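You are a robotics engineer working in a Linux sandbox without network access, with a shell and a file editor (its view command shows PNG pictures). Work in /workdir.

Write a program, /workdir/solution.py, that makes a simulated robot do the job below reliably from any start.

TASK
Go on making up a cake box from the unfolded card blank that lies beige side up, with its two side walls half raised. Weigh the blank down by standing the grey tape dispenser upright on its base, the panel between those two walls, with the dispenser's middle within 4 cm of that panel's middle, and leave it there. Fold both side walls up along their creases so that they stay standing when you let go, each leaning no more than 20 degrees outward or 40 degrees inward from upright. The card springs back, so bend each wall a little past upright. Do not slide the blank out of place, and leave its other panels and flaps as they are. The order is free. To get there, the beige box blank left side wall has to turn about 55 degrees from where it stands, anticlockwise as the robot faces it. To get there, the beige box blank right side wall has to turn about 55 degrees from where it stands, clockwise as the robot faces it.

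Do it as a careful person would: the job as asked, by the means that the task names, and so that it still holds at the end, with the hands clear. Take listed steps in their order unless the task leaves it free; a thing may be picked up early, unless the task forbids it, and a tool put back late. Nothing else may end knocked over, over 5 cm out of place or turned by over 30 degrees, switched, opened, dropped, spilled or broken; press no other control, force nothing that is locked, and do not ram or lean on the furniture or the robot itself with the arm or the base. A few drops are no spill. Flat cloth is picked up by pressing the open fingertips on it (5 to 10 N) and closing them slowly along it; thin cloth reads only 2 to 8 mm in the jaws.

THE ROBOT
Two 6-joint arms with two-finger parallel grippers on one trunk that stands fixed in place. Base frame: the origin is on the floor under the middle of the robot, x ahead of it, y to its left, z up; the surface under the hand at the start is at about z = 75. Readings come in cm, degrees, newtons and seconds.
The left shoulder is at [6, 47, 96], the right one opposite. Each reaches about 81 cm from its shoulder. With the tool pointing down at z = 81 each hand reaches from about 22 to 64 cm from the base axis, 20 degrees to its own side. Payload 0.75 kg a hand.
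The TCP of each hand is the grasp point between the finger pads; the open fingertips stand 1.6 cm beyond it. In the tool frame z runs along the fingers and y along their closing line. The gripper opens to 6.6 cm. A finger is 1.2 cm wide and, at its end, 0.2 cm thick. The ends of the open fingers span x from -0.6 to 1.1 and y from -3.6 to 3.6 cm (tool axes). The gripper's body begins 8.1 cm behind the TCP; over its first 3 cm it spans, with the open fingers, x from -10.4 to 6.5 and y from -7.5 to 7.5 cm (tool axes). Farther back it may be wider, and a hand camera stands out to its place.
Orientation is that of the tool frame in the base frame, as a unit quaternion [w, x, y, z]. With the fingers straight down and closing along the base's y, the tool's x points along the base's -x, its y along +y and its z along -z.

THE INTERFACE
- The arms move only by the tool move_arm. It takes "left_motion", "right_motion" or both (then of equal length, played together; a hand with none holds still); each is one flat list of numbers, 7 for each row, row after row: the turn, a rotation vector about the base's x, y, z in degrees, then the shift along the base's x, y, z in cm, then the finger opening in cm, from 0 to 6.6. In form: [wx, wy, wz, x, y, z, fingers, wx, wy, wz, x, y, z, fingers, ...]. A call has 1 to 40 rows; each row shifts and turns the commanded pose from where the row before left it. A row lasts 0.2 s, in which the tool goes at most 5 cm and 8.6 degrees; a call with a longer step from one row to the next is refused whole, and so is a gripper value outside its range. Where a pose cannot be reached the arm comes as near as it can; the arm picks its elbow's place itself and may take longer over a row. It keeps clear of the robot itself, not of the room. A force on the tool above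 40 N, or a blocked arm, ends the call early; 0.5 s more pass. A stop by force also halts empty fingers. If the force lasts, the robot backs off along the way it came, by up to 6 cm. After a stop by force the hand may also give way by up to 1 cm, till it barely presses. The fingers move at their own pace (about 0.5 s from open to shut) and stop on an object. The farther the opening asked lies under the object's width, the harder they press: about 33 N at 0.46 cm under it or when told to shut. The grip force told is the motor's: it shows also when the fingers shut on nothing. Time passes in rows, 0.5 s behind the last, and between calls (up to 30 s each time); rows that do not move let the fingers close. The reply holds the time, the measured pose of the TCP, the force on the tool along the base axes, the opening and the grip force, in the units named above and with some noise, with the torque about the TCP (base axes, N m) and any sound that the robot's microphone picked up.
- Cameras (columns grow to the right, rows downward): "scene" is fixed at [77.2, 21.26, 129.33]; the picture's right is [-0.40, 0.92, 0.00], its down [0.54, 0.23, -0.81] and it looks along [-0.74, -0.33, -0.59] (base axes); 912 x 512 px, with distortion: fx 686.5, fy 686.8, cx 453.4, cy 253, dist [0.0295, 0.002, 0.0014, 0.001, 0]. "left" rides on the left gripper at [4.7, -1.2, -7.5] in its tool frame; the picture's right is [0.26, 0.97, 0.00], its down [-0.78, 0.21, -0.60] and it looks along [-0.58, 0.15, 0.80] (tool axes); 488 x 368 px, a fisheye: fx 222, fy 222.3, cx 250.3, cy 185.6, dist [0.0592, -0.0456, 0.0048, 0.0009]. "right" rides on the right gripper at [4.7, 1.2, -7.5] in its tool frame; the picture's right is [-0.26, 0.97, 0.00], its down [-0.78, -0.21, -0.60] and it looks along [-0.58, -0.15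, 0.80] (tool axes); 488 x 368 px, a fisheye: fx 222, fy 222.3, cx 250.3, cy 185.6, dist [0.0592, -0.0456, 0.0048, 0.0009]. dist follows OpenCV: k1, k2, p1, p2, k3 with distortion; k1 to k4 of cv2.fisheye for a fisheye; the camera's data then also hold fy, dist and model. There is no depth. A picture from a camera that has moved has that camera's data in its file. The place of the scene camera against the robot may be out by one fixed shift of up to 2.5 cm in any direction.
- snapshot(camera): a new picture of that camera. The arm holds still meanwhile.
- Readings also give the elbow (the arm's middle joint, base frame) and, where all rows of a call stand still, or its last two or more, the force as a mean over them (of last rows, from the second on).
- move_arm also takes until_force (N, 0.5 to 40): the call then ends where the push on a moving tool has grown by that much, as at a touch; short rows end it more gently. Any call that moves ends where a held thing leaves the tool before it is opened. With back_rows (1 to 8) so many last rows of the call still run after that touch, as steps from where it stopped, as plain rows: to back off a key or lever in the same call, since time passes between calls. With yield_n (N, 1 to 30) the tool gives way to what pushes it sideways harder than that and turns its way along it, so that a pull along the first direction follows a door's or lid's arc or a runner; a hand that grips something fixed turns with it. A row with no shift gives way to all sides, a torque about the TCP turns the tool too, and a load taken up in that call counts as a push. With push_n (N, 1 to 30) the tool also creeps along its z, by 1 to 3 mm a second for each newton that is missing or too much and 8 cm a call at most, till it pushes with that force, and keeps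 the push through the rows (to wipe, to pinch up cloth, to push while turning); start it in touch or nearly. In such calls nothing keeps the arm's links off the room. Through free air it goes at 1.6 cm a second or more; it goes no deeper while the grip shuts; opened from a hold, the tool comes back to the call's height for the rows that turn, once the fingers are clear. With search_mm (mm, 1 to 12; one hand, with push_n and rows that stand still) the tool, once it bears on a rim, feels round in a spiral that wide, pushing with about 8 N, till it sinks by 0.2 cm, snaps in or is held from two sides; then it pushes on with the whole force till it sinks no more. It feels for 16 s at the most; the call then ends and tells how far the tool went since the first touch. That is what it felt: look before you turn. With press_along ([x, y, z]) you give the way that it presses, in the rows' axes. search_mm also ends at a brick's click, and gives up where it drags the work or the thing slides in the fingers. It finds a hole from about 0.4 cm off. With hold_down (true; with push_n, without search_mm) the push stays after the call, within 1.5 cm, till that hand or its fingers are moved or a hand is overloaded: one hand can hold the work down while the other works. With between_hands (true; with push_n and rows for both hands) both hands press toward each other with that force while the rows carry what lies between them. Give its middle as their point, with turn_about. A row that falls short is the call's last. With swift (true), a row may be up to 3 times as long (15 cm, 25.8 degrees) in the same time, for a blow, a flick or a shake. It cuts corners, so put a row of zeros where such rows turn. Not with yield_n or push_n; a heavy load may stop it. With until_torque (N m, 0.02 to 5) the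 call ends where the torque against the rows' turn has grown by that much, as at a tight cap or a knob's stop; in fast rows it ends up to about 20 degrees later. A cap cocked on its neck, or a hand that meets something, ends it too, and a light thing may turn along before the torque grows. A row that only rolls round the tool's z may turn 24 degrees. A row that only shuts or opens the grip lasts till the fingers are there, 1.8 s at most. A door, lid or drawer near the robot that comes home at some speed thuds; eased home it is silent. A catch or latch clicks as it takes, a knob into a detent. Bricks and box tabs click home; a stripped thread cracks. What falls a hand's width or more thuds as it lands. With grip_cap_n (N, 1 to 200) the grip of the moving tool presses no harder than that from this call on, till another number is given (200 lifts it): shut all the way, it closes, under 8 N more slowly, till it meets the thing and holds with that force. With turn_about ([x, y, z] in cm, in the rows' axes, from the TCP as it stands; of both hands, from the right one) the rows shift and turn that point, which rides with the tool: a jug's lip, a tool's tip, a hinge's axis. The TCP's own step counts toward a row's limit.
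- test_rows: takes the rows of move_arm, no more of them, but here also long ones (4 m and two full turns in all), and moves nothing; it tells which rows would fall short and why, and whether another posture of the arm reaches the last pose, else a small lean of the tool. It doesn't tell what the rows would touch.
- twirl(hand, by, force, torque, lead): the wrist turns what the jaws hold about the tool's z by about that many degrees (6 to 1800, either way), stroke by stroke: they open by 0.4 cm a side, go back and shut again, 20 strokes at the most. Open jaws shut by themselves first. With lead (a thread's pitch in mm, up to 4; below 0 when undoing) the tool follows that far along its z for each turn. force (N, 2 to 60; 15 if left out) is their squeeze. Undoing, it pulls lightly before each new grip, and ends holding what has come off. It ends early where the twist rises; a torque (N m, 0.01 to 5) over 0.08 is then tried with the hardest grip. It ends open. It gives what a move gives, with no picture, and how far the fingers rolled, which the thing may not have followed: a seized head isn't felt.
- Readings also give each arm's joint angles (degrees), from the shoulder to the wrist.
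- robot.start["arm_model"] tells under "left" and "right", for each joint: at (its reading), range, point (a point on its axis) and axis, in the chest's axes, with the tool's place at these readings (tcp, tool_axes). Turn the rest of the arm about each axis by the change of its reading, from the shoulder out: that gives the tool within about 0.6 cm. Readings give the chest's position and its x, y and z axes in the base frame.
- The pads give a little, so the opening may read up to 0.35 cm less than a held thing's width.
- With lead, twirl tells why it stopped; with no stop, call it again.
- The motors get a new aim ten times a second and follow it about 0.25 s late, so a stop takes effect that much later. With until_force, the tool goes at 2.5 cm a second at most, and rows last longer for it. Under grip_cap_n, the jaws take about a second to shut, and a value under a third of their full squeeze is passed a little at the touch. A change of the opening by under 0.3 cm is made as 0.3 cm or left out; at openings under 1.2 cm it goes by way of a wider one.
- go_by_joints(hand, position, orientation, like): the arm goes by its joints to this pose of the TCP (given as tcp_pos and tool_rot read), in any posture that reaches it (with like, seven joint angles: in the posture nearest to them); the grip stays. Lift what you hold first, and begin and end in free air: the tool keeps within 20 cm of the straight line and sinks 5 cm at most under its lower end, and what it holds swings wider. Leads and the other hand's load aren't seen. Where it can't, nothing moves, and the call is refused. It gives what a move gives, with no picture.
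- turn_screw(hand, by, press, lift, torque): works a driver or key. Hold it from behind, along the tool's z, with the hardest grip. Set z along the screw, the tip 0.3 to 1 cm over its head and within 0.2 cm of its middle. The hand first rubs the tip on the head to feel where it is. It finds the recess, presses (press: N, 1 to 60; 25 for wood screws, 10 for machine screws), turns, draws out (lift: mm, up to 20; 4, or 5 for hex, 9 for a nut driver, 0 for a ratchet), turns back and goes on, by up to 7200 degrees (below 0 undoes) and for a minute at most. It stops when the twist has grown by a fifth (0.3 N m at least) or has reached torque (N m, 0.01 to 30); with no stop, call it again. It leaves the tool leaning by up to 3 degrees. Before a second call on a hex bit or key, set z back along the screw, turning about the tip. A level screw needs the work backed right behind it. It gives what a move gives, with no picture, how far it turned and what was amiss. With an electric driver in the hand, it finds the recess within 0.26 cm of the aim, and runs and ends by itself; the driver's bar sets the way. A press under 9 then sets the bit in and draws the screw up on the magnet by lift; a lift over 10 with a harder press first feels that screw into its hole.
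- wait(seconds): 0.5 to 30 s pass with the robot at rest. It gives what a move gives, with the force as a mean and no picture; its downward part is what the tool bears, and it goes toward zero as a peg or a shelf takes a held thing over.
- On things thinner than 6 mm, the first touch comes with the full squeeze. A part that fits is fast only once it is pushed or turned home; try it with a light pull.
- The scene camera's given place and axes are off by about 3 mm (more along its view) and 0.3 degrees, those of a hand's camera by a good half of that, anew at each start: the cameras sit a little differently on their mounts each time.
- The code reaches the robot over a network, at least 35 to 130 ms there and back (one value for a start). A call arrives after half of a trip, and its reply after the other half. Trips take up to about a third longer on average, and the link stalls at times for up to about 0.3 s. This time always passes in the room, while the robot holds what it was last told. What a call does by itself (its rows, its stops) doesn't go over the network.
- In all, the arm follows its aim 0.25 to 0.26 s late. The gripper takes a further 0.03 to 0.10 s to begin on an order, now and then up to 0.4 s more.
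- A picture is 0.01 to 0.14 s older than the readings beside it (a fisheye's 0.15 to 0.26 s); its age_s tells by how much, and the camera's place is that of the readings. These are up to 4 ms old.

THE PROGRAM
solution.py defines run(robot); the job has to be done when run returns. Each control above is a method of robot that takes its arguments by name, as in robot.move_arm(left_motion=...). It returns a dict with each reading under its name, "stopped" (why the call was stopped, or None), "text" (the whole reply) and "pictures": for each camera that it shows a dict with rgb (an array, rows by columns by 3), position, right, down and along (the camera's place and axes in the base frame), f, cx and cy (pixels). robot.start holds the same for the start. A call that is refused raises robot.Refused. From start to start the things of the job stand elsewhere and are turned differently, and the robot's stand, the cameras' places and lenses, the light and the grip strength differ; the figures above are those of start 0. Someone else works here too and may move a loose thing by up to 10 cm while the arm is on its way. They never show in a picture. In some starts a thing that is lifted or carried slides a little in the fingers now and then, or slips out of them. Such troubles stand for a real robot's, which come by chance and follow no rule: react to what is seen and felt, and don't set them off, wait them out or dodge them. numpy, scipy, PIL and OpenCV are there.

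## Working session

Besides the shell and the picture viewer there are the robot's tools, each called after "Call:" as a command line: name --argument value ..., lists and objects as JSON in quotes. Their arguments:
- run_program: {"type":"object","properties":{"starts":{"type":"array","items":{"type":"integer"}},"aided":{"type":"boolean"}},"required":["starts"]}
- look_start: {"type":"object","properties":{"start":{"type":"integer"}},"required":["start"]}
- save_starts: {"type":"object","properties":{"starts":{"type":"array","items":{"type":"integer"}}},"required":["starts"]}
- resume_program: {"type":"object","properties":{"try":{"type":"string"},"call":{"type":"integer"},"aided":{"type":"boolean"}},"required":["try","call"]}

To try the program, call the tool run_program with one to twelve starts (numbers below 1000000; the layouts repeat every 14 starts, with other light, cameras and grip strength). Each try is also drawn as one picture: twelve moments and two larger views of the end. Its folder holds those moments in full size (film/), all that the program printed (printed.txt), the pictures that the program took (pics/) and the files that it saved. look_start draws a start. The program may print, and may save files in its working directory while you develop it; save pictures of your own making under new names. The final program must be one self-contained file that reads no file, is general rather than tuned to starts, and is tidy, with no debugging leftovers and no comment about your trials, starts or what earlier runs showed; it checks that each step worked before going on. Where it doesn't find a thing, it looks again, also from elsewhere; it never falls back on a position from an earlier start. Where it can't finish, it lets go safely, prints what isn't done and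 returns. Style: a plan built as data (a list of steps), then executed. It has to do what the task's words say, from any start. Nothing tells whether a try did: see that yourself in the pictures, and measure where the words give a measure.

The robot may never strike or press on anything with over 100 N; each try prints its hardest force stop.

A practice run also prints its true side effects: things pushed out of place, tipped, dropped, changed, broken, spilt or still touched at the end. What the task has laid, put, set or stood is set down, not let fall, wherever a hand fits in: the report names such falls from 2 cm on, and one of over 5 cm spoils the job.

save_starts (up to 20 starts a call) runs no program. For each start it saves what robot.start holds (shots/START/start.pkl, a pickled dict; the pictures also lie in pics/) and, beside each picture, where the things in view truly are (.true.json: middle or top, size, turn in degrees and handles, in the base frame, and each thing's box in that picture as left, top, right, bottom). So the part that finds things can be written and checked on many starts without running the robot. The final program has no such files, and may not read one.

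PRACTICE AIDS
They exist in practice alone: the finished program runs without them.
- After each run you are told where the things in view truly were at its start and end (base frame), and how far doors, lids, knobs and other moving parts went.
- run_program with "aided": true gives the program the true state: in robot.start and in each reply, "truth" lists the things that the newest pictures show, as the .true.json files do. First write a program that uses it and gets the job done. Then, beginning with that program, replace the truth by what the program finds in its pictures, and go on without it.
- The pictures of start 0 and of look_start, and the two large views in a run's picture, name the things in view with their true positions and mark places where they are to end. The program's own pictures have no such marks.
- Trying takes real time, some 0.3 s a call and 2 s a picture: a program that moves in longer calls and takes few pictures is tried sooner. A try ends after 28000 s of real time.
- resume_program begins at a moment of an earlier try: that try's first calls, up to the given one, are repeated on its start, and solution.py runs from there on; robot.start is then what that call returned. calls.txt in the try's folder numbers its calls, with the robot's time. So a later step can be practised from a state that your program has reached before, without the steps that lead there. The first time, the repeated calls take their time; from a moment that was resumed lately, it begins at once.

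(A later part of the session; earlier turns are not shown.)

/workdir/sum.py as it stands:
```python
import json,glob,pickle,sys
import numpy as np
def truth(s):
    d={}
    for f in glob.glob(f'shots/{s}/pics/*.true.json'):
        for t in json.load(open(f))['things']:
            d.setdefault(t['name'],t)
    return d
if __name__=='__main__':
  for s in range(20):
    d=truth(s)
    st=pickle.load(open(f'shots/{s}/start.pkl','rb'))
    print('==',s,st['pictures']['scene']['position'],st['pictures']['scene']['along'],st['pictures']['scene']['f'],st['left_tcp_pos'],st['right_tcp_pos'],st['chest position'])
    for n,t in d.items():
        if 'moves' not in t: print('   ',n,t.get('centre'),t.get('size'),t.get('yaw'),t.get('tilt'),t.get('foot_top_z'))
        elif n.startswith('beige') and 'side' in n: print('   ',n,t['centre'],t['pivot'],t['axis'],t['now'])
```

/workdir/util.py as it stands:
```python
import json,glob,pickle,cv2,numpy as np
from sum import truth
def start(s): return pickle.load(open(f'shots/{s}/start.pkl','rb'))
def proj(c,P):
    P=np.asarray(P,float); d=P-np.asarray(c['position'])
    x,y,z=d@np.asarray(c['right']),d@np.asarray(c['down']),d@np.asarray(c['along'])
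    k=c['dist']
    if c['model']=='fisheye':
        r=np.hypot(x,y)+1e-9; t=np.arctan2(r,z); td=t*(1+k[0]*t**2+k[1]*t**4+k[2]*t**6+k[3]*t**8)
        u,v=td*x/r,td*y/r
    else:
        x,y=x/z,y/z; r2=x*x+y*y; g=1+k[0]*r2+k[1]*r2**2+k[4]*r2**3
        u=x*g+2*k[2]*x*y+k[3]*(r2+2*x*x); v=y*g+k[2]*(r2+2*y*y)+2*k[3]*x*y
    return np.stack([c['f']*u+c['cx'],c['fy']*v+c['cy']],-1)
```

```bash
cd /workdir; cat src/c_arm.py; cat build.sh; cat src/z_log.py; cat show.sh
```

```text
# ---------------------------------------------------------------- arms and cameras

OPEN, SHUT = 6.6, 0.0
FINGERTIP = np.array([-0.25, 0.0, 1.6])  # the leading edge of the fingertips, in the tool's frame
TRAVEL_Z = TABLE + 14.0
JOINTS = [0, 1, 3, 4, 5, 6]
SLACK = np.array([0.15, 0.0, 0.4, 0.15, 0.25, 0.0])  # how far friction lets a moving joint trail its command
SLACK_PER_CM = np.array([0.0, 0.022, 0.0, 0.0, 0.0, 0.0])  # and how that grows with the reach
PLATFORM_X, PLATFORM_Z = 18.0, 85.0  # the edge of the robot's own platform, with a margin
HAND_CORNERS = [(6.5, -2.5, -7.5), (6.5, 2.5, -7.5), (3, -7.5, -8), (3, 7.5, -8), (-3, -7.5, -8), (-3, 7.5, -8),
                (-10.4, -3, -8), (-10.4, 3, -8), (2, -7, -5), (2, 7, -5)]


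class Trouble(Exception):
    """A step did not work out."""


def tool_pose(position, yaw, lean=0.0):
    """The fingers point down and, by the lean, along the heading yaw; they close across it."""
    return frame(position, turn(yaw, -lean) @ np.diag([-1.0, 1.0, -1.0]))


def heading(pose):
    return np.degrees(np.arctan2(-pose[0, 1], pose[1, 1]))


def raised(pose, height):
    return frame(height * UP) @ pose


def way(start, end):
    """The rotation vector and the shift from one pose to another."""
    return np.r_[to_rotvec(end[:3, :3] @ start[:3, :3].T), end[:3, 3] - start[:3, 3]]


def stepped(pose, step):
    return frame(pose[:3, 3] + step[3:], from_rotvec(step[:3]) @ pose[:3, :3])


def corner(one, other, opposite):
    """The angle between two sides of a triangle, in radians."""
    return np.arccos(np.clip((one ** 2 + other ** 2 - opposite ** 2) / (2 * one * other), -1, 1))


def divided(poses, turn_step, shift_step):
    """The way through the poses as steps of at most that size."""
    steps = []
    for start, end in zip(poses, poses[1:]):
        step = way(start, end)
        n = int(max(np.linalg.norm(step[:3]) / turn_step, np.linalg.norm(step[3:]) / shift_step)) + 1
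        steps += [step / n] * n
    return steps


class SceneCamera:
    doubt = (0.3, 0.3, 0.3, 0.01, 0.01, 1.5)

    def __init__(self, robot):
        self.robot, self.error = robot, np.zeros(6)

    def view(self):
        return View(self.robot.snapshot(camera="scene")["pictures"]["scene"])


class Arm:
    """One arm with its camera, driven in true poses rather than in those the joints read."""

    doubt = (3.0, 3.0, 3.0, 0.5, 0.5, 0.5)

    def __init__(self, robot, hand):
        self.robot, self.hand, self.reply, self.opening = robot, hand, robot.start, OPEN
        self.error = np.zeros(6)  # the way from the read pose to the true one
        self.read = self.command = self.read_pose()
        self.mount = np.linalg.inv(self.read) @ camera_pose(robot.start["pictures"][hand])
        self.mount_error = np.zeros(3)
        self.play = np.zeros(6)  # where each joint stands in its slack, from -1 to 1
        self.lift_lever = 50.5
        self.model = robot.start["arm_model"][hand]
        self.pivots = np.vstack([self.model["point"], self.model["tcp"]]) + robot.start["chest position"]
        self.upper, self.fore, self.length = np.linalg.norm(np.diff(self.pivots[1::2], axis=0), axis=1)

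    def reading(self, name):
        return np.array(self.reply[f"{self.hand}_{name}"])

    def read_pose(self):
        return frame(self.reading("tcp_pos"), Rotation.from_quat(np.roll(self.reading("tool_rot"), -1)).as_matrix())

    @property
    def pose(self):
        return stepped(self.read, self.error)

    @property
    def holding(self):
        return self.opening == SHUT and abs(self.reading("gripper_width") - 2 * DISPENSER_Y) < 0.5

    def view(self):
        picture = self.robot.snapshot(camera=self.hand)["pictures"][self.hand]
        self.read = camera_pose(picture) @ np.linalg.inv(self.mount)
        picture = {**picture, "position": picture["position"] - self.read[:3, :3] @ self.mount_error}
        return View(picture, self.read, float(self.reading("gripper_width")))

    def wrist(self, poses):
        return poses[..., :3, 3] - self.length * poses[..., :3, 2] - self.pivots[1]

    def strain(self, poses):
        """How hard poses are to reach: infinitely so at full stretch, the wrist's limits or the robot's platform."""
        axes = from_rotvec(-self.error[:3]) @ poses[:, :3, :3]
        wrist = poses[:, :3, 3] - self.error[3:] - self.length * axes[..., 2] - self.pivots[1]
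        span = np.linalg.norm(wrist, axis=1, keepdims=True)
        sideways = unit(np.cross(UP, wrist))
        droop = corner(self.fore, span, self.upper)
        forearm = (np.cos(droop) * wrist + np.sin(droop) * np.cross(sideways, wrist)) / span
        hinge = unit(np.cross(forearm, axes[..., 2]))
        cosines = np.sum([hinge * sideways, forearm * axes[..., 2], hinge * axes[..., 1]], axis=2)
        roll, bend, twist = np.degrees(np.arccos(np.clip(cosines, -1, 1)))
        x, _, z = np.moveaxis(poses[:, :3, :3] @ np.transpose(HAND_CORNERS) + poses[:, :3, 3:], 1, 0)
        spare = self.upper + self.fore - span[:, 0]
        possible = ((spare > 2.5) & (spare < 38) & (roll < 85) & (bend > 17) & (bend < 105) & (twist < 160)
                    & ((x > PLATFORM_X) | (z > PLATFORM_Z)).all(1))
        return np.where(possible, 0.8 * np.maximum(10.5 - spare, 0) ** 3, np.inf)

    def lever(self, poses):
        """How far out the weight of the arm and of its load hangs from the shoulder."""
        wrist, tcp = (self.wrist(poses), poses[..., :3, 3] - self.pivots[1])
        out = unit(wrist * (1, 1, 0))
        return ((0.56 * wrist + 0.44 * tcp) * out).sum(-1)

    def carries(self, path):
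        """Whether the arm can take the dispenser along a path: far out, its shoulder can hold it but not raise it."""
        wrist = self.wrist(path)
        span = np.linalg.norm(wrist, axis=1)
        elevation = np.degrees(np.arcsin(wrist[:, 2] / span) + corner(self.upper, span, self.fore))
        rising = np.diff(elevation) > 0.3
        return np.isfinite(self.strain(path)).all() and (self.lever(path[:-1])[rising] <= self.lift_lever).all()

    def swing(self, start, end):
        """Poses from start to end that turn the way round which the wrist allows."""
        bearings = [np.degrees(np.arctan2(*self.wrist(pose)[1::-1])) for pose in (start, end)]
        first, last = (bearing + wrap(heading(pose) - bearing) for pose, bearing in zip((start, end), bearings))
        spin = np.r_[(last - first) * UP, 0, 0, 0]
        rest = way(start, stepped(end, -spin))
        shares = np.linspace(0, 1, 2 + int(max(abs(last - first) / 25, np.linalg.norm(rest[3:]) / 7)))[1:]
        return [stepped(stepped(start, share * rest), share * spin) for share in shares]

    def linkage(self, angles):
        """At these joint angles: the tool's motion for a degree of each joint, and for its slack."""
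        moved, axes, pivots = np.eye(4), [], []
        for i, angle in zip(JOINTS, angles):
            axes.append(moved[:3, :3] @ self.model["axis"][i])
            pivots.append(apply(moved, self.pivots[i]))
            moved = frame(pivots[-1], from_rotvec((angle - self.model["at"][i]) * axes[-1])) @ frame(-pivots[-1]) @ moved
        jacobian = np.hstack([axes, np.radians(np.cross(axes, apply(moved, self.pivots[-1]) - pivots))]).T
        return jacobian, jacobian * (SLACK + SLACK_PER_CM * np.linalg.norm(pivots[4] - pivots[1]))

    def drive(self, commands, speed=3.5, rest=1):
        """Run through commanded poses at speed cm a row."""
        steps = divided([self.command] + commands, 7.5, speed) + [np.zeros(6)] * rest
        for first in range(0, len(steps), 40):
            rows = [float(value) for step in steps[first:first + 40] for value in (*step, self.opening)]
            self.reply = self.robot.move_arm(**{self.hand + "_motion": rows})
            self.read = self.read_pose()
            if self.reply["stopped"]:
                self.command, self.play = self.read, np.zeros(6)
                raise Trouble(f"the {self.hand} arm was {self.reply['stopped']}")
            for step in steps[first:first + 40]:
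                self.command = stepped(self.command, step)

    def move(self, poses, speed=1.2):
        """Go through true poses. The command leads by the arm's present sag and by each joint's slack."""
        angles, pose, commands = self.reading("joint angles")[JOINTS], self.read, []
        jacobian, slack = self.linkage(angles)
        sag = way(self.read, self.command) - slack @ self.play
        for step in divided([pose] + [stepped(goal, -self.error) for goal in poses], 14, 6):
            turns = np.linalg.lstsq(jacobian, step, rcond=0.01)[0]
            play = np.clip(self.play + turns / 0.12, -1, 1)
            if np.linalg.norm(slack[3:] @ (play - self.play)) > 0.5:
                commands.append(stepped(pose, sag + slack @ play))
            self.play, angles, pose = play, angles + turns, stepped(pose, step)
            jacobian, slack = self.linkage(angles)
            commands.append(stepped(pose, sag + slack @ play))
        self.drive(commands, speed)

    def grip(self, opening):
        self.opening = opening
        self.drive([], rest=4)

    def rise(self):
        if self.pose[2, 3] < TRAVEL_Z - 2:
            self.move([raised(self.pose, TRAVEL_Z - self.pose[2, 3])], speed=1.8)

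    def travel(self, pose):
        """Take the empty hand to a pose, upright and above everything on the table."""
        self.rise()
        step = way(self.pose, pose)
        if np.linalg.norm(step[:3]) < 25 and np.linalg.norm(step[3:5]) < 3:
            self.move([pose], speed=2.5)
            return
        start, end = (tool_pose((*p[:2, 3], max(p[2, 3], TRAVEL_Z + 1)), heading(p)) for p in (self.pose, pose))
        start, end = (self.drawn_in(p) for p in (start, end))
        self.move([start] + self.swing(start, end) + [raised(pose, max(0, TRAVEL_Z - pose[2, 3])), pose], speed=3.5)

    def drawn_in(self, pose):
        """The pose, brought as much nearer to the shoulder as an easy reach asks."""
        out = self.wrist(pose) * (1, 1, 0)
        return frame(-unit(out) * max(0, np.linalg.norm(out) - 50)) @ pose

    def park(self):
        pose = tool_pose((36, 44 * SIDE[self.hand], TABLE + 22), -30 * SIDE[self.hand])
        if np.linalg.norm(way(self.pose, pose)[3:]) > 4:
            self.travel(pose)


cd /workdir; cat src/a_model.py src/b_vision.py src/c_arm.py src/d_job.py > clean.py
if [ "$1" = final ]; then cp clean.py solution.py; else cat clean.py src/z_log.py > solution.py; fi


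import pickle as _pk
np.set_printoptions(precision=2,suppress=True,linewidth=200)
_O=open('out.txt','w')
def _P(*a): print(len(_R.log)-1,*a,file=_O,flush=True)
class _Rec:
    def __init__(s,r): s._r=r; s.start=r.start; s.Refused=r.Refused; s.log=[('start',{},r.start)]
    def __getattr__(s,n):
        def f(**k):
            x=getattr(s._r,n)(**k); s.log.append((n,k,x))
            if n=='move_arm':
                h='left' if 'left_motion' in k else 'right'
                _P('   mv',h[0],x['clock'],x[h+'_tcp_pos'],'F%.0f'%np.linalg.norm(x[h+'_contact_force']),x[h+'_contact_force'][2],'w',x[h+'_gripper_width'],x['stopped'] or '',[l for l in x['text'].split('\n') if 'sound' in l or 'heard' in l] or '')
            for t in x.get('truth',[]) if n=='snapshot' else []:
                if t['name']=='tape dispenser': _P('   true',t['centre'],t['yaw'],t['tilt'])
            return x
        return f
def _hook(n):
    f=getattr(Job,n)
    def g(s,*a):
        if n in('pick_up','carry','set_down','push_wall'): _P(n,a if n=='push_wall' else (a[0].hand,dispenser_state(a[1])))
        pre=_pk.dumps((s.state,{h:(x.error,x.mount_error) for h,x in s.arms.items()},s.in_hand,s.scene.error))
        try: r=f(s,*a)
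        finally: _S.append((len(_R.log)-1,n,_pk.loads(pre)))
        if n=='look': _P(' look',a[0].hand[0],a[0].error,[(c,round(float(b),2)) for c,b in support(r,{**s.state,'camera':a[0].error}).values()],'rel',(np.linalg.inv(dispenser_pose(s.state))@a[0].pose)[:3,3])
        if n=='check_hold': _P(' hold',a[0].error,s.state['dispenser'],'tcp in disp',np.linalg.inv(s.in_hand)[:3,3],np.linalg.inv(s.in_hand)[:3,2])
        if n=='survey': _P('survey',s.state)
        if n=='measure_wall': _P('wall',a,round(r,1))
        if n=='touch_down': _P('touch',dispenser_state(a[0].pose@s.in_hand))
        if n=='calibrate': _P('cal',a,s.arms[a[0]].mount_error,s.arms[a[0]].error,s.state['blank'])
        return r
    setattr(Job,n,g)
    PLAN[:]=[p._replace(action=g) if p.action is f else p for p in PLAN]
for _n in 'pick_up carry set_down push_wall look check_hold survey measure_wall touch_down calibrate'.split(): _hook(_n)
_mv=Arm.move
def _move(s,poses,speed=1.2):
    _mv(s,poses,speed); _P('      miss',way(poses[-1],s.pose),'span %.1f'%np.linalg.norm(s.wrist(s.read)))
Arm.move=_move
_run=run; _S=[]
def run(robot):
    global _R
    _R=_Rec(robot)
    try: _run(_R)
    finally: _pk.dump(_R.log,open('log.pkl','wb')); _pk.dump(_S,open('states.pkl','wb'))
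sed -e 's/stopped in row \([0-9]*\) ([a-z]* hand): the force on the tool passed.*/STOP\1/' -e 's/array//g' runs/$1/out.txt | awk -v a=$2 -v b=$3 '$1>=a && $1<=b' | awk '{if($2=="miss"){ $1=""; printf "%s",$0} else printf "\n%s",$0}' | tr -s ' ' | cut -c1-190; echo
```

```bash
cd /workdir; cat src/d_job.py
```

```text
# ---------------------------------------------------------------- planning the dispenser's way

GRASP_Z = 2.6
HIGH_CARRY, LOW_CARRY = 7.0, 3.8
SEAT_X = 2.2  # the dispenser is longer than the base: it overhangs the flat back wall, not the raised front wall
LEANS = (0, 12, 20, 27, 33)
FOOT_CORNERS = np.array(rectangle(-DISPENSER_X, DISPENSER_X, -DISPENSER_Y, DISPENSER_Y))
FOOT_RIM = np.linspace(FOOT_CORNERS, np.roll(FOOT_CORNERS, 1, axis=0), 12).reshape(-1, 2)

# Strips in the blank's frame that run on toward the lid: where they begin in x, and their range in |y|.
WHOLE_BLANK = (-BASE_X - WALL, 0.0, BASE_Y + WALL)
SIDE_WALLS = (-BASE_X, BASE_Y, BASE_Y + WALL)
WALL_TOPS = (-BASE_X, BASE_Y + 2.5, BASE_Y + 5.0)

Transfer = namedtuple("Transfer", "cost arm grasp target")


def footprint(blank, poses):
    """The x and y, in the blank's frame, of points round the foot of dispensers."""
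    poses = np.linalg.inv(blank) @ poses
    return np.moveaxis(poses[..., :2, :2] @ FOOT_RIM.T + poses[..., :2, 3:], -2, 0)


def pressed_by(blank, pose):
    """Where a standing dispenser holds the front wall flat, as resting_panels takes it."""
    x, y = footprint(blank, pose)
    y = y[(np.abs(x + BASE_X + WALL / 2) < WALL / 2 - 0.2) & (np.abs(y) < BASE_Y + WALL)]
    return int(np.sign(y[np.abs(y) > BASE_Y + 0.5].sum())) if len(y) else None


def gap(blank, poses, strip):
    """How far dispensers stay from a strip of the blank."""
    x, y = footprint(blank, poses)
    return np.hypot(np.maximum(strip[0] - x, 0), np.abs(y) - np.clip(np.abs(y), *strip[1:])).min(-1)


def carry_path(arm, blank, grasp, source, target):
    """The hand's way: along the table until the shoulder can lift, up as far as need be, and over to the target."""
    start = source @ grasp
    inward = -unit(arm.wrist(start) * (1, 1, 0))
    start = frame(inward * max(0, arm.lever(start) - arm.lift_lever + 0.01)) @ start
    path = np.array([start] + arm.swing(start, target @ grasp))
    clear = gap(blank, path @ np.linalg.inv(grasp), WALL_TOPS).min() > 1.5
    return np.array([start, *raised(path, LOW_CARRY if clear else HIGH_CARRY)])


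class Planner:
    """Finds the easiest route onto the base: one transfer, or two with a stop where no arm spans the whole way."""

    def __init__(self, arms, blank):
        self.blank = blank
        self.holds = [(arm, tool_pose(GRASP_Z * UP, end, lean), lean) for arm in arms for end in (0, 180) for lean in LEANS]

    def placing(self, poses):
        """For each hold and each pose, the cost of setting the dispenser down there."""
        return np.array([arm.strain(poses @ grasp) for arm, grasp, _ in self.holds])

    def picking(self, poses):
        return self.placing(poses) + [150 + 0.1 * lean ** 2 + 15 * np.maximum(arm.lever(poses @ grasp) - arm.lift_lever + 2, 0)
                                      for arm, grasp, lean in self.holds]

    def slides(self, source, end):
        """Whether the dispenser can be drawn along the table that far without taking the blank with it."""
        room = np.clip(gap(self.blank, source, WHOLE_BLANK) - 0.2, 0.1, 1.5)
        return (np.linalg.norm(way(source, end)[3:]) < 1.0
                or gap(self.blank, np.linspace(source, end, 6), WHOLE_BLANK).min() > room)

    def transfer(self, source, targets, drawbacks):
        """The easiest pick and place to one of the targets, or None."""
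        costs = self.picking(source[None]) + self.placing(targets) + drawbacks
        for hold, index in sorted(np.argwhere(np.isfinite(costs)), key=lambda pair: costs[tuple(pair)]):
            arm, grasp, _ = self.holds[hold]
            path = carry_path(arm, self.blank, grasp, source, targets[index])
            if arm.carries(path) and self.slides(source, path[0] @ np.linalg.inv(grasp)):
                return Transfer(costs[hold, index] + 15 * (path[1, 2, 3] - path[0, 2, 3]), arm, grasp, targets[index])
        return None

    def stops(self, source):
        """Places to set the dispenser down on the way, and their drawbacks: near the table's edge, or on the card."""
        side = np.sign((np.linalg.inv(self.blank) @ source)[1, 3])
        places = np.array(list(itertools.product((-15, -13, -10, -6, -3), (0, 3, 6, 10, 13, 16, 18, 20, 22, 25, 29),
                                                 range(0, 360, 15))))
        poses = np.array([self.blank @ frame((x, side * y, 0), turn(yaw)) for x, y, yaw in places])
        drawbacks = 3 * np.maximum(-11 - places[:, 0], 0) ** 2 + 150 * (gap(self.blank, poses, WHOLE_BLANK) < 1.7)
        free = gap(self.blank, poses, SIDE_WALLS) > 1.2
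        return poses[free], drawbacks[free]

    def route(self, source):
        skews = np.array([0, -7, 7, -14, 14] * 2)
        seats = np.array([self.blank @ frame((SEAT_X, 0, CARD), turn(yaw)) for yaw in skews + np.repeat((0, 180), 5)])
        askew = 0.4 * skews ** 2
        stops, drawbacks = self.stops(source)
        bounds = ((self.picking(source[None]) + self.placing(stops)).min(0) + drawbacks + 30 * LOW_CARRY
                  + (self.picking(stops) + (self.placing(seats) + askew).min(1, keepdims=True)).min(0))
        best = [self.transfer(source, seats, askew)]
        least = best[0].cost if best[0] else np.inf
        for index in np.argsort(bounds):
            if bounds[index] >= least:
                break
            route = [self.transfer(source, stops[[index]], drawbacks[index]), self.transfer(stops[index], seats, askew)]
            if all(route) and route[0].cost + route[1].cost < least:
                best, least = route, route[0].cost + route[1].cost
        if not all(best):
            raise Trouble("no arm can take the dispenser to the base")
        return best


# ---------------------------------------------------------------- the job

SPRING_BACK = 17.0
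WALL_AIM, WALL_LEAST, WALL_MOST = 96.0, 80.0, 122.0
PUSH_RADIUS, PUSH_LEAN = 5.0, 35.0
STANDING = (0.3, 0.3, 0.05, 1.5, 0.3, 0.3)  # doubt about the pose of a dispenser that stands where it was seen


class Stance(namedtuple("Stance", "blank side skew dip")):
    """A hand facing a side wall from outside: turned by skew toward the lid, and leaning by dip more to reach far."""

    def facing(self, out, height, lean):
        return self.blank @ tool_pose((0, self.side * (BASE_Y + out), height), self.side * (self.skew - 90), lean)

    def overlook(self, out=8.0):
        return self.facing(out, 14.5, 12 + self.dip)

    def tips(self, out, height):
        """The pose with the foremost fingertip so far out from the crease and so high."""
        lean = PUSH_LEAN + self.dip * np.clip((PUSH_RADIUS - 1 - out) / 6, 0, 1)
        return self.facing(out + 3.5 * np.sin(np.radians(self.skew)), height, lean) @ frame(-FINGERTIP)

    def sweep(self, first, last):
        """Poses that take the fingertips round the crease, between two angles from flat."""
        angles = np.radians(np.linspace(first, last, 2 + int(abs(last - first) / 12)))
        return [self.tips(PUSH_RADIUS * np.cos(angle), PUSH_RADIUS * np.sin(angle)) for angle in angles]


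class Job:
    def __init__(self, robot):
        self.scene = SceneCamera(robot)
        self.arms = {hand: Arm(robot, hand) for hand in HANDS}
        self.state = {"walls": np.array([45.0, 45.0])}
        self.home = None  # where the blank lay at first
        self.target = self.in_hand = None  # of the held dispenser: where it is bound, and its pose in the tool's frame

    # ---- looking

    def viewpoints(self):
        """Cameras to search with, one after another, each brought into place."""
        yield self.scene
        for arm in self.arms.values():
            arm.park()
        yield self.scene
        for hand, arm in self.arms.items():
            for x, y, yaw in ((34, 30, 20), (34, 15, 30), (42, 20, 80), (32, 3, 50)):
                arm.travel(tool_pose((x, SIDE[hand] * y, TABLE + 22), -SIDE[hand] * yaw, -10))
                yield arm
            arm.park()

    def survey(self):
        """Find the blank and the dispenser anew, wherever they are."""
        found = {"walls": self.state["walls"]}
        for eye in self.viewpoints():
            view, state = eye.view(), {**found, "camera": eye.error}
            if "blank" not in found:
                state = find_blank(view, state, eye.doubt) or state
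            elif eye is not self.scene:
                fit = refine(view, state, {"camera": eye.doubt}, aim(view, state))
                state = fit if convincing(*support(view, fit)["blank"]) else state
            if "dispenser" not in found:
                state = find_dispenser(view, state) or state
            eye.error = state.pop("camera")
            found = state
            if "blank" in found and "dispenser" in found:
                self.state = found
                return
        raise Trouble("the " + ("dispenser" if "blank" in found else "blank") + " is nowhere to be seen")

    def look(self, arm, part):
        """Measure where a hand truly is, from a picture that has to show that part where it is thought to be."""
        view = arm.view()
        fit = locate(view, {**self.state, "camera": arm.error}, {"camera": arm.doubt, "dispenser": STANDING})
        if not convincing(*support(view, fit)[part]):
            raise Trouble(f"the {part} is not where it was seen")
        self.adopt(arm, fit)
        return view

    def adopt(self, arm, fit):
        arm.error = fit["camera"]
        self.state = {key: fit[key] for key in self.state}

    def take(self, hand):
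        """The arm of that hand, with the other one out of its way."""
        for other in set(HANDS) - {hand}:
            self.arms[other].park()
        return self.arms[hand]

    def stance(self, hand):
        """The easiest way for a hand to work on the wall on its side."""
        stances = [Stance(blank_pose(self.state), SIDE[hand], skew, dip) for skew in (0, 15, 30) for dip in (0, 10, 20)]
        return min(stances, key=lambda stance: 1.5 * (stance.skew + stance.dip) + self.arms[hand].strain(
            np.array([stance.overlook(), *stance.sweep(20, WALL_AIM + SPRING_BACK + 5)])).max())

    def calibrate(self, hand):
        """With the fingers seen against the blank, measure the camera's mount and the blank's place."""
        arm = self.take(hand)
        for out in (8, 10, 6.5):
            arm.travel(self.stance(hand).overlook(out))
            shift = finger_shift(arm.view(), arm.read)
            if shift is not None:
                arm.mount_error = arm.mount_error + shift
                break
        view, prior = arm.view(), {**self.state, "camera": arm.error}
        del prior["dispenser"]
        doubt = 1.5 if self.home is None else 0.5
        fit = locate(view, prior, {"blank": (doubt, doubt, 0.3), "camera": arm.doubt})
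        if not convincing(*support(view, fit)["blank"]):
            raise Trouble("the blank is not where it was seen")
        correction = blank_pose(fit) @ np.linalg.inv(blank_pose(prior))
        self.scene.error[3:5] += fit["blank"][:2] - prior["blank"][:2]
        self.adopt(arm, {**fit, "dispenser": dispenser_state(correction @ dispenser_pose(self.state))})
        self.home = fit["blank"]

    # ---- the dispenser

    def seated(self):
        """Whether the dispenser stands in the middle of the base and leaves the walls room to bend."""
        pose = np.linalg.inv(blank_pose(self.state)) @ dispenser_pose(self.state)
        x, y = footprint(np.eye(4), pose)
        return np.linalg.norm(pose[:2, 3]) < 3.6 and x.min() > -BASE_X - 0.6 and np.abs(y).max() < BASE_Y - 1.0

    def weigh_down(self):
        for _ in range(5):
            if self.seated():
                return
            transfer = Planner(self.arms.values(), blank_pose(self.state)).route(dispenser_pose(self.state))[0]
            arm, self.target = self.take(transfer.arm.hand), transfer.target
            self.pick_up(arm, transfer.grasp)
            self.lift(arm, transfer.target)
            self.carry(arm, transfer.target)
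            self.set_down(arm, transfer.target)
            self.look(arm, "dispenser")
        if not self.seated():
            raise Trouble("the dispenser does not stand in the middle of the base")

    def pick_up(self, arm, grasp):
        def above(height):
            return raised(dispenser_pose(self.state) @ grasp, height)

        def lined_up(height):
            step = way(arm.pose, above(height))
            along, across, up = np.abs(step[3:] @ dispenser_pose(self.state)[:3, :3])
            return across < 0.15 and along < 0.5 and up < 0.7 and np.linalg.norm(step[:3]) < 2.5

        arm.travel(above(9.0))
        self.look(arm, "dispenser")
        for height in (6.5, 4.5, 4.5, 4.5, 4.5, 4.5):
            arm.move([above(height)])
            self.look(arm, "dispenser")
            if lined_up(4.5):
                break
        else:
            raise Trouble("the fingers do not line up with the dispenser")
        for height in (1.8, 0.0):
            arm.move([above(height)], speed=0.8)
            if arm.pose[2, 3] - above(height)[2, 3] > 0.8:
                raise Trouble("a finger came down on the dispenser")
        self.in_hand = np.linalg.inv(arm.pose) @ dispenser_pose(self.state)
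        arm.grip(SHUT)
        if not arm.holding:
            raise Trouble("the fingers did not close on the dispenser's body")

    def check_hold(self, arm):
        """Measure how the dispenser sits in the fingers, and the hand's place if the blank shows past it."""
        if not arm.holding:
            raise Trouble("the dispenser has left the fingers")
        view = arm.view()
        prior = {**self.state, "dispenser": dispenser_state(arm.pose @ self.in_hand), "camera": arm.error}
        fit = refine(view, prior, {"camera": (2, 2, 2, 0.4, 0.4, 0.4), "dispenser": (0.7, 0.7, 0.7, 3, 5, 3)},
                     reaches=(20, 14, 10, 6, 4))
        self.adopt(arm, fit)
        self.in_hand = np.linalg.inv(arm.pose) @ dispenser_pose(fit)

    def holding_at(self, target, height):
        return raised(target @ np.linalg.inv(self.in_hand), height)

    def held_over(self, arm):
        """The pose that the held dispenser would stand in if it were lowered straight down."""
        x, y, _, yaw, _, _ = dispenser_state(arm.pose @ self.in_hand)
        return frame((x, y, TABLE), turn(yaw))

    def path_to(self, arm, target):
        return carry_path(arm, blank_pose(self.state), np.linalg.inv(self.in_hand), self.held_over(arm), target)

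    def lift(self, arm, target):
        start = self.path_to(arm, target)[0]
        if np.linalg.norm(way(arm.pose, start)[3:5]) > 1.0:
            arm.move([start])
        for _ in range(3):
            arm.move([raised(start, 2.5)], speed=0.8)
            if arm.pose[2, 3] > start[2, 3] + 1.9:
                self.state["pressed"] = None
                return
        arm.lift_lever = min(arm.lift_lever, arm.lever(start)) - 2.0
        raise Trouble(f"the {arm.hand} arm cannot lift the dispenser so far out")

    def carry(self, arm, target):
        for pose in self.path_to(arm, target)[1:]:
            if not arm.holding:
                raise Trouble("the dispenser has left the fingers")
            arm.move([pose])

    def set_down(self, arm, target):
        for height in (3.0, 1.0):
            self.check_hold(arm)
            if self.state["dispenser"][2] > TABLE + height:
                arm.move([self.holding_at(target, height)])
        self.touch_down(arm)
        standing = raised(self.held_over(arm), target[2, 3] - TABLE)
        self.state.update(dispenser=dispenser_state(standing), pressed=pressed_by(blank_pose(self.state), standing))
        arm.grip(OPEN)
        arm.move([raised(arm.pose, 3.5)], speed=0.8)
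        arm.rise()

    def touch_down(self, arm):
        """Lower the dispenser until the hand no longer follows, so that the table bears it."""
        stalls = 0
        for _ in range(16):
            before = arm.pose[2, 3]
            arm.drive([raised(arm.command, -0.35)], rest=0)
            stalls = stalls + 1 if before - arm.pose[2, 3] < 0.15 else 0
            if stalls >= 2 and (arm.pose @ self.in_hand)[2, 3] < TABLE + 1.2:
                return
            if stalls >= 6:
                break
        raise Trouble("the dispenser does not come down on the table")

    # ---- the walls

    def measure_wall(self, hand):
        arm = self.take(hand)
        arm.travel(self.stance(hand).overlook())
        view = self.look(arm, "blank")
        prior = find_wall(view, {**self.state, "camera": arm.error}, hand)
        own = np.array(HANDS) == hand
        self.adopt(arm, refine(view, prior, {"camera": arm.doubt, "walls": np.where(own, 5, 0.01)}, reaches=(6, 4, 3)))
        return self.state["walls"][own][0]

    def push_wall(self, hand, angle, bend):
        """Slip the fingertips under a wall, sweep it round its crease to bend, and let it spring back."""
        arm, stance = self.arms[hand], self.stance(hand)
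        entry = np.clip(angle - 14, 9, 60)
        arm.move([stance.tips(8.5, 7)], speed=2.5)
        self.look(arm, "blank")
        arm.move([stance.tips(8.2, PUSH_RADIUS * np.sin(np.radians(entry)))])
        arm.move(stance.sweep(entry, 80), speed=0.7)
        arm.move(stance.sweep(80, bend)[1:], speed=0.7)
        self.state["walls"][HANDS.index(hand)] = bend - SPRING_BACK
        arm.move(stance.sweep(bend, 70)[1:] + [stance.tips(7, 6)])

    def fold(self, hand):
        if not self.seated():
            raise Trouble("the blank is not weighed down")
        angle, bend = self.measure_wall(hand), WALL_AIM + SPRING_BACK
        for _ in range(3):
            if angle >= WALL_LEAST:
                break
            self.push_wall(hand, angle, bend)
            angle, bend = self.measure_wall(hand), bend + 7
        if not WALL_LEAST <= angle <= WALL_MOST:
            raise Trouble(f"the wall stands at {angle:.0f} degrees from flat")

    # ---- ending and recovering

    def confirm(self):
        for arm in self.arms.values():
            arm.park()
        self.survey()
        if not self.seated():
            raise Trouble("the dispenser does not stand in the middle of the base")
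        if np.linalg.norm(self.state["blank"][:2] - self.home[:2]) > 3:
            raise Trouble("the blank no longer lies where it lay")

    def let_go(self):
        """Set a held dispenser down clear of the side walls, open the hands and lift them away."""
        for arm in self.arms.values():
            if arm.holding:
                if gap(blank_pose(self.state), self.held_over(arm), SIDE_WALLS) < 0.5:
                    self.carry(arm, self.target)
                self.set_down(arm, self.held_over(arm))
            if arm.opening != OPEN:
                arm.grip(OPEN)
            arm.rise()


Step = namedtuple("Step", "name action arguments tries")

PLAN = [
    Step("find the blank and the dispenser", Job.survey, (), 1),
    Step("calibrate the left hand", Job.calibrate, ("left",), 3),
    Step("calibrate the right hand", Job.calibrate, ("right",), 3),
    Step("stand the dispenser on the base", Job.weigh_down, (), 8),
    Step("fold up the side wall on the robot's right", Job.fold, ("right",), 3),
    Step("fold up the side wall on the robot's left", Job.fold, ("left",), 3),
    Step("check the result with the hands clear", Job.confirm, (), 1),
]


def carry_out(job, step, troubles):
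    """Try a step; before each further try, let go and look at the table afresh."""
    for attempt in range(step.tries):
        try:
            if attempt:
                job.let_go()
                job.survey()
            step.action(job, *step.arguments)
            return True
        except troubles as trouble:
            print(f"{step.name}: {trouble}")
    return False


def run(robot):
    job, troubles = Job(robot), (Trouble, robot.Refused)
    for index, step in enumerate(PLAN):
        if not carry_out(job, step, troubles):
            carry_out(job, Step("let go", Job.let_go, (), 1), troubles)
            print("Not done:", "; ".join(left.name for left in PLAN[index:]))
            return
    print("Done: the dispenser stands on the base and both side walls are up.")
```

```bash
cd /workdir; ls runs runs/010_start3 runs/010_start3/film; sh show.sh 010_start3 20 62; cat vw.py; cat dev.py; cat t7.py
```

```text
runs:
002_start2
003_start10
004_start10
006_start4
007_start1
008_start4
008_start6
008_start7
009_start4
009_start6
010_start3
010_start8

runs/010_start3:
calls.txt
film
film.png
log.pkl
out.txt
pics
printed.txt
solution.py
states.pkl

runs/010_start3/film:
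00_0s.png
01_6s.png
02_28s.png
03_41s.png
04_58s.png
05_74s.png
06_84s.png
07_90s.png
08_102s.png
09_110s.png
10_117s.png
11_124s.png

20 mv r 39.6 [36.29, -13.5, 79.97] F17 -16.5 w 5.78 miss [-0.04 0.19 -0. 0.03 0.04 -0.04] span 45.3
20 carry ('right', ([ 25.17, 2.23, 75. , -59.99, 0. , 0. ]))
21 mv r 40.7 [36.44, -13.48, 81.35] F17 -16.8 w 5.78 miss [ 0.12 -0.01 0. 0.16 0.02 0.04] span 45.5
22 mv r 43.1 [32.52, -8.29, 81.83] F20 -3.0 w 5.78 miss [ 0.02 -1.04 0.44 0.04 -0.02 0.52] span 46.9
23 mv r 45.0 [28.71, -3.13, 81.21] F21 -4.2 w 5.78 miss [-0.09 -0.02 -0.08 0.03 -0.09 -0.1 ] span 49.5
24 mv r 47.0 [24.8, 2.25, 81.07] F24 -3.8 w 5.78 miss [-0.64 0.12 0.02 -0.08 0.06 -0.24] span 52.9
24 set_down ('right', ([ 25.17, 2.23, 75. , -59.99, 0. , 0. ]))
25 true [25.0, 2.0, 82.1] -59.0 1
25 hold [-0.81 -0.89 0.29 0.25 -0.11 -0.11] [ 24.78 2.27 78.58 -59.6 -2.57 -1.76] tcp in disp [0.35 0.13 2.35] [-0.04 0.03 -1. ]
26 mv r 48.5 [25.34, 1.91, 79.71] F29 -13.3 w 5.78 miss [-0.57 -0.18 -0.49 0.14 -0.19 -0.76] span 51.8
27 true [25.5, 1.6, 80.7] -60.0 2
27 hold [-0.78 -0.96 0.3 0.26 -0.11 -0.11] [ 25.31 2.02 77.25 -60.42 -0.38 -0.25] tcp in disp [0.33 0.14 2.35] [-0.04 0.03 -1. ]
28 mv r 50.2 [25.25, 2.1, 79.19] F1 -0.3 w 5.78 miss [ 0.53 0.03 -0.14 0.05 -0.02 0.73] span 51.5
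29 mv r 51.0 [25.25, 2.12, 78.83] F2 0.1 w 5.78 
30 mv r 51.7 [25.22, 2.08, 78.55] F4 0.4 w 5.78 
31 mv r 52.5 [25.23, 2.07, 78.16] F1 0.7 w 5.78 
32 mv r 53.3 [25.23, 2.13, 77.96] F3 2.2 w 5.78 
33 mv r 54.0 [25.18, 2.16, 77.76] F3 3.1 w 5.78 
34 mv r 54.8 [25.16, 2.17, 77.63] F14 6.3 w 5.78 
35 mv r 55.5 [25.17, 2.18, 77.63] F13 12.0 w 5.78 
35 touch [ 25.14 2.33 75.17 -60.07 0.74 0.48]
36 mv r 58.0 [25.19, 2.16, 77.63] F2 0.0 w 6.6 
37 mv r 60.5 [25.35, 2.51, 80.64] F9 -8.8 w 6.6 miss [ 0.45 -0.13 0.1 0.16 0.35 -0.49] span 51.8
38 mv r 62.5 [25.55, 2.73, 89.2] F8 -8.3 w 6.6 miss [ 0.08 -0.32 0.15 0.2 0.22 0.09] span 53.5
39 true [25.4, 2.0, 78.7] -60.0 1
39 look r [-1.78 -0.9 0.55 0.03 -0.1 -0.33] [(26, 0.9), (3, 0.75), (0, 0.0), (72, 0.96)] rel [-0.35 0.61 13.86]
40 mv r 67.6 [35.85, -43.69, 98.96] F11 -5.0 w 6.6 miss [ 3.24 1.17 -0.34 -0.12 0.21 1.63] span 38.2
40 pick_up ('left', ([ 0. , 0. , 2.6, 180. , 0. , 180. ]))
41 mv l 72.4 [25.28, 2.27, 86.3] F7 6.0 w 6.6 miss [ 0.97 -0.33 -0.03 0.02 0.31 -0.51] span 49.4
42 true [26.0, -5.3, 78.7] -55.0 1
43 mv l 74.2 [25.19, 2.22, 88.86] F10 -9.8 w 6.6 miss [ 0.64 -0.05 0.11 -0.11 -0.08 -0.34] span 50.2
44 true [26.0, -5.3, 78.7] -55.0 1
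44 survey {'walls': ([45., 45.]), 'blank': ([37.85, 6.18, 5.98]), 'pressed': -1, 'dispenser': ([63.79, 32.23, 75.01, 96.55, -0. , 0.02])}
44 pick_up ('left', ([ 0. , 0. , 2.6, -0. , 27. , 180. ]))
45 mv l 82.4 [63.65, 31.91, 86.43] F5 4.0 w 6.6 miss [-1.24 1.65 0.09 -0.18 -0.23 -0.38] span 57.2
46 true [26.0, -5.3, 78.7] -55.0 1
47 mv l 84.3 [63.64, 31.91, 89.1] F10 -10.0 w 6.6 miss [-0.11 0.45 -0.11 -0.01 -0.07 -0.1 ] span 57.7
48 true [26.0, -5.3, 78.7] -55.0 1
48 survey {'walls': ([45., 45.]), 'blank': ([37.82, 6.09, 5.98]), 'pressed': -1, 'dispenser': ([63.76, 32.02, 75. , 96.64, -0.01, 0.02])}
48 pick_up ('left', ([ 0. , 0. , 2.6, -0. , 27. , 180. ]))
49 mv l 88.6 [63.83, 31.84, 86.88] F32 -2.4 w 6.6 miss [ 0.07 -0.24 -0.08 0.03 -0.09 0.07] span 57.0
50 true [26.0, -5.3, 78.7] -55.0 1
51 mv l 90.1 [63.89, 31.79, 89.09] F9 -8.9 w 6.6 miss [ 0.24 0.56 -0.05 0.03 -0.1 -0.11] span 57.6
52 true [26.0, -5.3, 78.7] -55.0 1
52 survey {'walls': ([45., 45.]), 'blank': ([37.81, 6.06, 6. ]), 'pressed': -1, 'dispenser': ([63.74, 31.92, 75. , 96.54, 0.01, 0.01])}
52 pick_up ('left', ([ 0. , 0. , 2.6, -0. , 27. , 180. ]))
53 mv l 94.7 [63.58, 31.74, 86.62] F9 4.1 w 6.6 miss [ 0.01 0.08 0.28 -0.21 -0.1 -0.19] span 56.8
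54 true [26.0, -5.3, 78.7] -55.0 1
55 mv l 96.5 [63.68, 31.87, 89.51] F9 -8.4 w 6.6 miss [ 0. -0.13 -0.3 0.08 0.08 0.31] span 57.3
56 true [26.0, -5.3, 78.7] -55.0 1
56 survey {'walls': ([45., 45.]), 'blank': ([37.81, 6.02, 5.99]), 'pressed': -1, 'dispenser': ([63.74, 31.87, 75. , 96.53, 0. , 0.01])}
56 pick_up ('left', ([ 0. , 0. , 2.6, -0. , 27. , 180. ]))
57 mv l 101.7 [63.83, 31.83, 86.84] F8 5.3 w 6.6 miss [-0.17 -0.23 0.45 0.05 0.04 0.03] span 56.9
58 true [26.0, -5.3, 78.7] -55.0 1
59 mv l 103.5 [63.88, 31.83, 88.9] F9 -9.2 w 6.6 miss [ 0.55 0.67 -0.47 0.02 -0.07 -0.3 ] span 57.6
60 true [26.0, -5.3, 78.7] -55.0 1
60 survey {'walls': ([45., 45.]), 'blank': ([37.8 , 6.03, 5.98]), 'pressed': -1, 'dispenser': ([63.73, 31.88, 75. , 96.61, -0.01, 0.02])}
60 pick_up ('left', ([ 0. , 0. , 2.6, -0. , 27. , 180. ]))
61 mv l 108.2 [63.61, 31.7, 86.78] F11 4.5 w 6.6 miss [-0.19 0.04 0.14 -0.17 -0.09 -0.03] span 56.8
62 true [26.0, -5.3, 78.7] -55.0 1

from dev import *
import sys
def views(run):
    L=pickle.load(open(f'runs/{run}/log.pkl','rb')); S=pickle.load(open(f'runs/{run}/states.pkl','rb'))
    return L,S
def getview(L,i,me=None):
    n,k,r=L[i]; c=k['camera']; p=r['pictures'][c]
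    if c=='scene': return View(p)
    mount=np.linalg.inv(toolpose(L[0][2],c))@camera_pose(L[0][2]['pictures'][c]); read=camera_pose(p)@np.linalg.inv(mount)
    w=[x[2][c+'_gripper_width'] for x in L[:i] if c+'_gripper_width' in x[2]][-1]
    v=View({**p,'position':p['position']-read[:3,:3]@(me[c][1] if me else np.zeros(3))},read,w); v.read=read; v.hand=c
    return v
if __name__=='__main__':
    L,S=views(sys.argv[1]); T=[]
    for i in map(int,sys.argv[2:]):
        c=L[i][1]['camera']; im=cv2.resize(L[i][2]['pictures'][c]['rgb'][...,::-1],(488,368)); cv2.putText(im,str(i),(5,20),0,.7,(0,255,255),2); T.append(im)
    grid(T,min(3,len(T)))
from util import *
exec(''.join(open('src/'+f+'.py').read() for f in('a_model','b_vision','c_arm','d_job')))
np.set_printoptions(precision=2,suppress=True,linewidth=170)
def toolpose(r,h):
    q=r[h+'_tool_rot']; return frame(r[h+'_tcp_pos'],Rotation.from_quat([*q[1:],q[0]]).as_matrix())
def draw(view,state,k=1):
    im=cv2.resize(view.lens['rgb'][...,::-1],None,fx=k,fy=k,interpolation=cv2.INTER_CUBIC)
    o=Outline(view,state); p=o.pixels(state); off,f=o.offsets(state,4)
    for q,a,b in zip(p,off,f): cv2.circle(im,tuple(((q+.5)*k-.5).round().astype(int)),1,(255,0,0) if b and abs(a)<2 else (0,0,255),-1)
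    return im
def grid(T,n,name='v/a.png'):
    T=list(T)+[0*T[0]]*(-len(T)%n); cv2.imwrite(name,np.vstack([np.hstack(T[i:i+n]) for i in range(0,len(T),n)]))
def tstate(d):
    if isinstance(d,list): d={t['name']:t for t in d}
    b=d['beige box blank']; t=d['tape dispenser']
    return dict(blank=np.array([*b['centre'][:2],b['yaw']-90.]),walls=np.array([44.9,44.9]),dispenser=np.array([*t['centre'][:2],75,t['yaw'],0,0]),camera=np.zeros(6))
from dev import *
import time,types,sys
from multiprocessing import Pool
def desc(p,B,src):
    o=[]
    for x in p:
        path=carry_path(x.arm,B,x.grasp,src,x.target)
        o.append(f"{x.arm.hand[0]} c{x.cost:.0f} L{np.degrees(np.arccos(-x.grasp[2,2])):.0f} e{abs(heading(x.grasp)):.0f} {dispenser_state(np.linalg.inv(B)@x.target)[[0,1,3]].round()} sp {np.linalg.norm(x.arm.wrist(src@x.grasp)):.1f} {np.linalg.norm(x.arm.wrist(x.target@x.grasp)):.1f} lev {x.arm.lever(src@x.grasp):.1f} h{path[1,2,3]-path[0,2,3]:.0f} gap{gap(B,x.target,WHOLE_BLANK):.0f}"); src=x.target
    return ' | '.join(o)
def f(s):
    rb=types.SimpleNamespace(start=start(s)); A=[Arm(rb,h) for h in HANDS]; st=tstate(truth(s)); t=time.time()
    try: p=Planner(A,blank_pose(st)).route(dispenser_pose(st))
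    except Trouble: return f'{s} none'
    return f'{s} {st["blank"][:2]} '+desc(p,blank_pose(st),dispenser_pose(st))+f' {time.time()-t:.1f}s'
if __name__=='__main__': print('\n'.join(Pool().map(f,range(14))))
```

```bash
cd /workdir; python3 vw.py 010_start3 39 42 44; python3 -c "
import cv2,numpy as np
a=[cv2.imread('runs/010_start3/film/'+f) for f in ('00_0s.png','04_58s.png','05_74s.png')]
print(a[0].shape)
cv2.imwrite('v/b.png',np.vstack(a))"; grep -n "" runs/010_start3/calls.txt | sed -n 38,44p | cut -c1-200
```

```text
(400, 640, 3)
38:38 62.5 s move_arm
39:39 62.5 s snapshot
40:40 67.6 s move_arm
41:41 72.4 s move_arm
42:42 72.4 s snapshot
43:43 74.2 s move_arm
44:44 74.3 s snapshot
```

View /workdir/v/a.png

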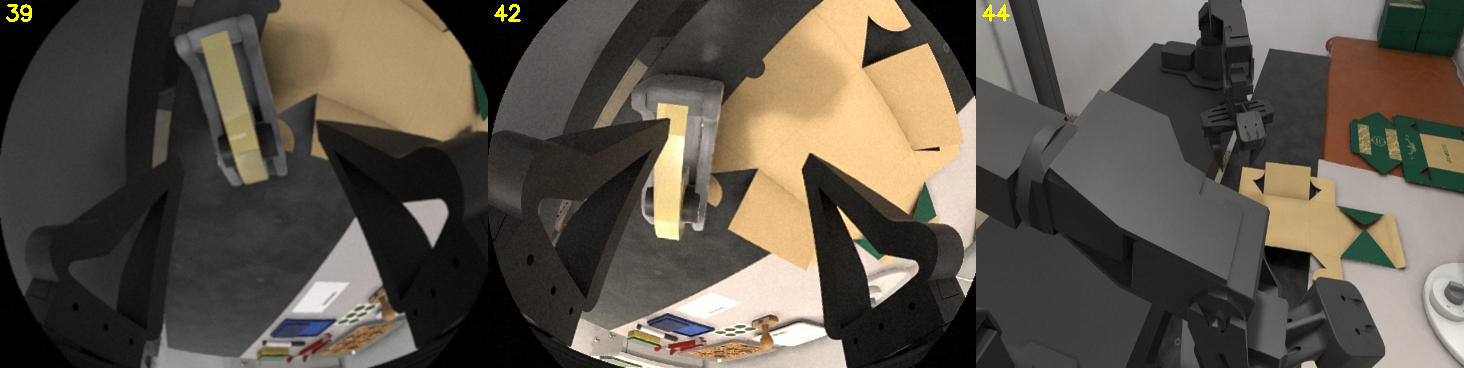

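View /workdir/v/b.png

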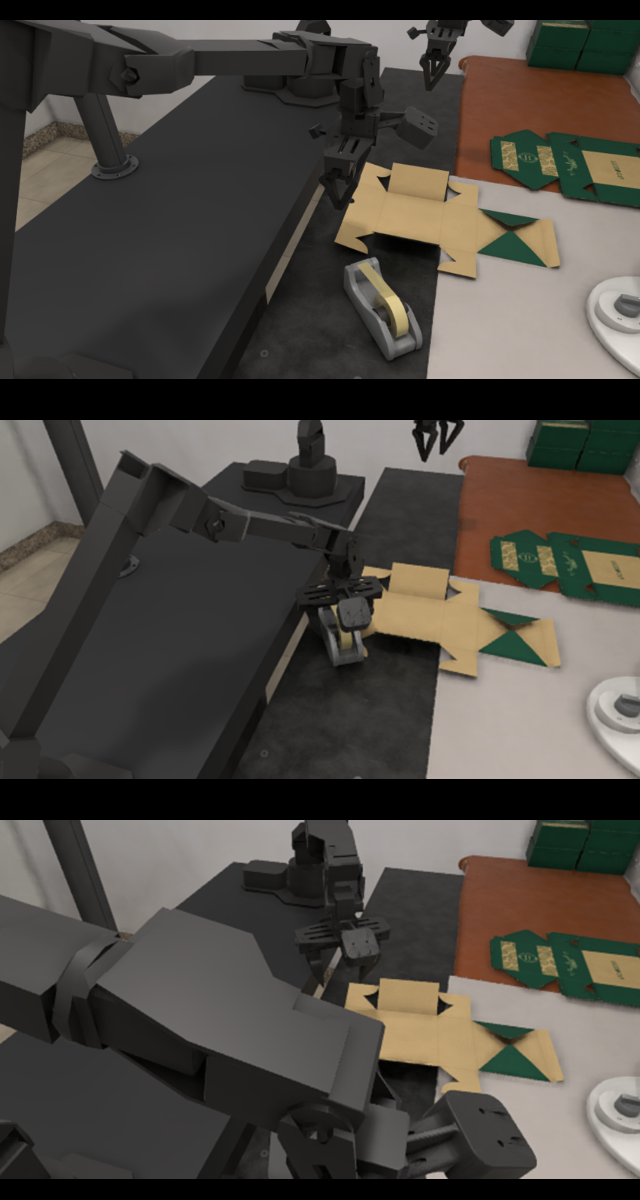

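```bash
cd /workdir; grep -n "wall\|look" runs/010_start8/out.txt | tail -16 | cut -c1-200; grep -h "^[0-9]* wall" runs/00[89]*/out.txt; python3 - <<'E'
from util import *
for s in range(14):
    p=start(s)['pictures']['scene']; t=truth(s); t={x['name']:x for x in t} if isinstance(t,list) else t
    print(s,np.round(p['position']),t['tape dispenser']['centre'][:2],t['tape dispenser']['yaw'])
E
```

```text
89:46  look l [-0.07 -2.86 -0.21 -0.24 -0.53 -0.3 ] [(29, 0.88), (5, 1.0), (0, 0.0), (60, 0.83)] rel [-0.01  0.21  6.94]
93:48  look l [ 0.36 -2.94 -0.14 -0.26 -0.57 -0.31] [(30, 0.86), (5, 1.0), (0, 0.0), (63, 0.88)] rel [-0.05  0.07  7.15]
132:68  look l [-0.44 -2.09  0.14 -0.04 -0.59  0.3 ] [(165, 1.0), (20, 1.0), (22, 1.0), (84, 0.87)] rel [-0.7   0.1  14.29]
138:71  look r [-2.25  0.35  3.65  0.71  0.27 -0.49] [(142, 0.97), (23, 1.0), (38, 0.97), (52, 0.88)] rel [-0.58 15.24 13.72]
139:71 wall ('right',) 44.1
140:71 push_wall ('right', np.float64(44.10053315442292), 113.0)
144:73  look r [-1.25  0.87  4.78  0.63  0.71 -0.27] [(130, 0.99), (16, 1.0), (27, 0.96), (55, 0.86)] rel [-0.82 16.25  8.76]
158:80  look r [-2.19  0.11  3.22  0.82  0.21 -0.48] [(123, 0.98), (6, 1.0), (40, 1.0), (66, 0.9)] rel [-0.85 15.38 14.18]
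159:80 wall ('right',) 103.9
165:83  look l [ 0.18 -2.81  0.82 -0.42 -0.27 -0.05] [(94, 0.95), (7, 0.2), (21, 1.0), (57, 0.64)] rel [  4.79 -15.08  13.28]
166:83 wall ('left',) 44.3
167:83 push_wall ('left', np.float64(44.32323578912736), 113.0)
171:85  look l [ 2.39 -3.09  1.49 -0.65 -0.04 -0.22] [(61, 0.82), (29, 0.78), (7, 1.0), (32, 0.86)] rel [  4.77 -16.63   7.92]
185:92  look l [-0.15 -3.15  1.08 -0.54 -0.24 -0.14] [(130, 0.97), (6, 0.18), (12, 1.0), (50, 0.85)] rel [  4.14 -14.5   14.38]
186:92 wall ('left',) 101.3
203:103 survey {'walls': array([103.9 , 101.26]), 'blank': array([47.26,  4.33, -2.84]), 'pressed': None, 'dispenser': array([ 62.96,  24.09,  75.  , -96.15,   0.05,   0.02])}
0 [ 77.  21. 129.] [30.0, -15.8] -12.0
1 [ 78.   8. 153.] [35.1, -17.0] -175.0
2 [ 70. -25. 142.] [36.4, -17.2] -156.0
3 [ 40. -56. 131.] [36.5, -13.6] -50.0
4 [ 81.   6. 142.] [43.6, -19.1] -55.0
5 [ 87.  -4. 142.] [41.4, -32.1] 163.0
6 [ 75. -50. 126.] [42.4, -19.6] -76.0
7 [ -3.  24. 145.] [37.4, -28.2] -96.0
8 [ 81. -33. 137.] [42.4, -21.9] 51.0
9 [-15.  32. 136.] [40.2, -9.2] 120.0
10 [ -7.  34. 131.] [36.2, -23.3] -91.0
11 [ 66. -45. 136.] [38.4, -17.0] 136.0
12 [ -0.  30. 147.] [38.3, -25.1] 63.0
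13 [ 75. -26. 144.] [38.2, -19.5] 121.0
```

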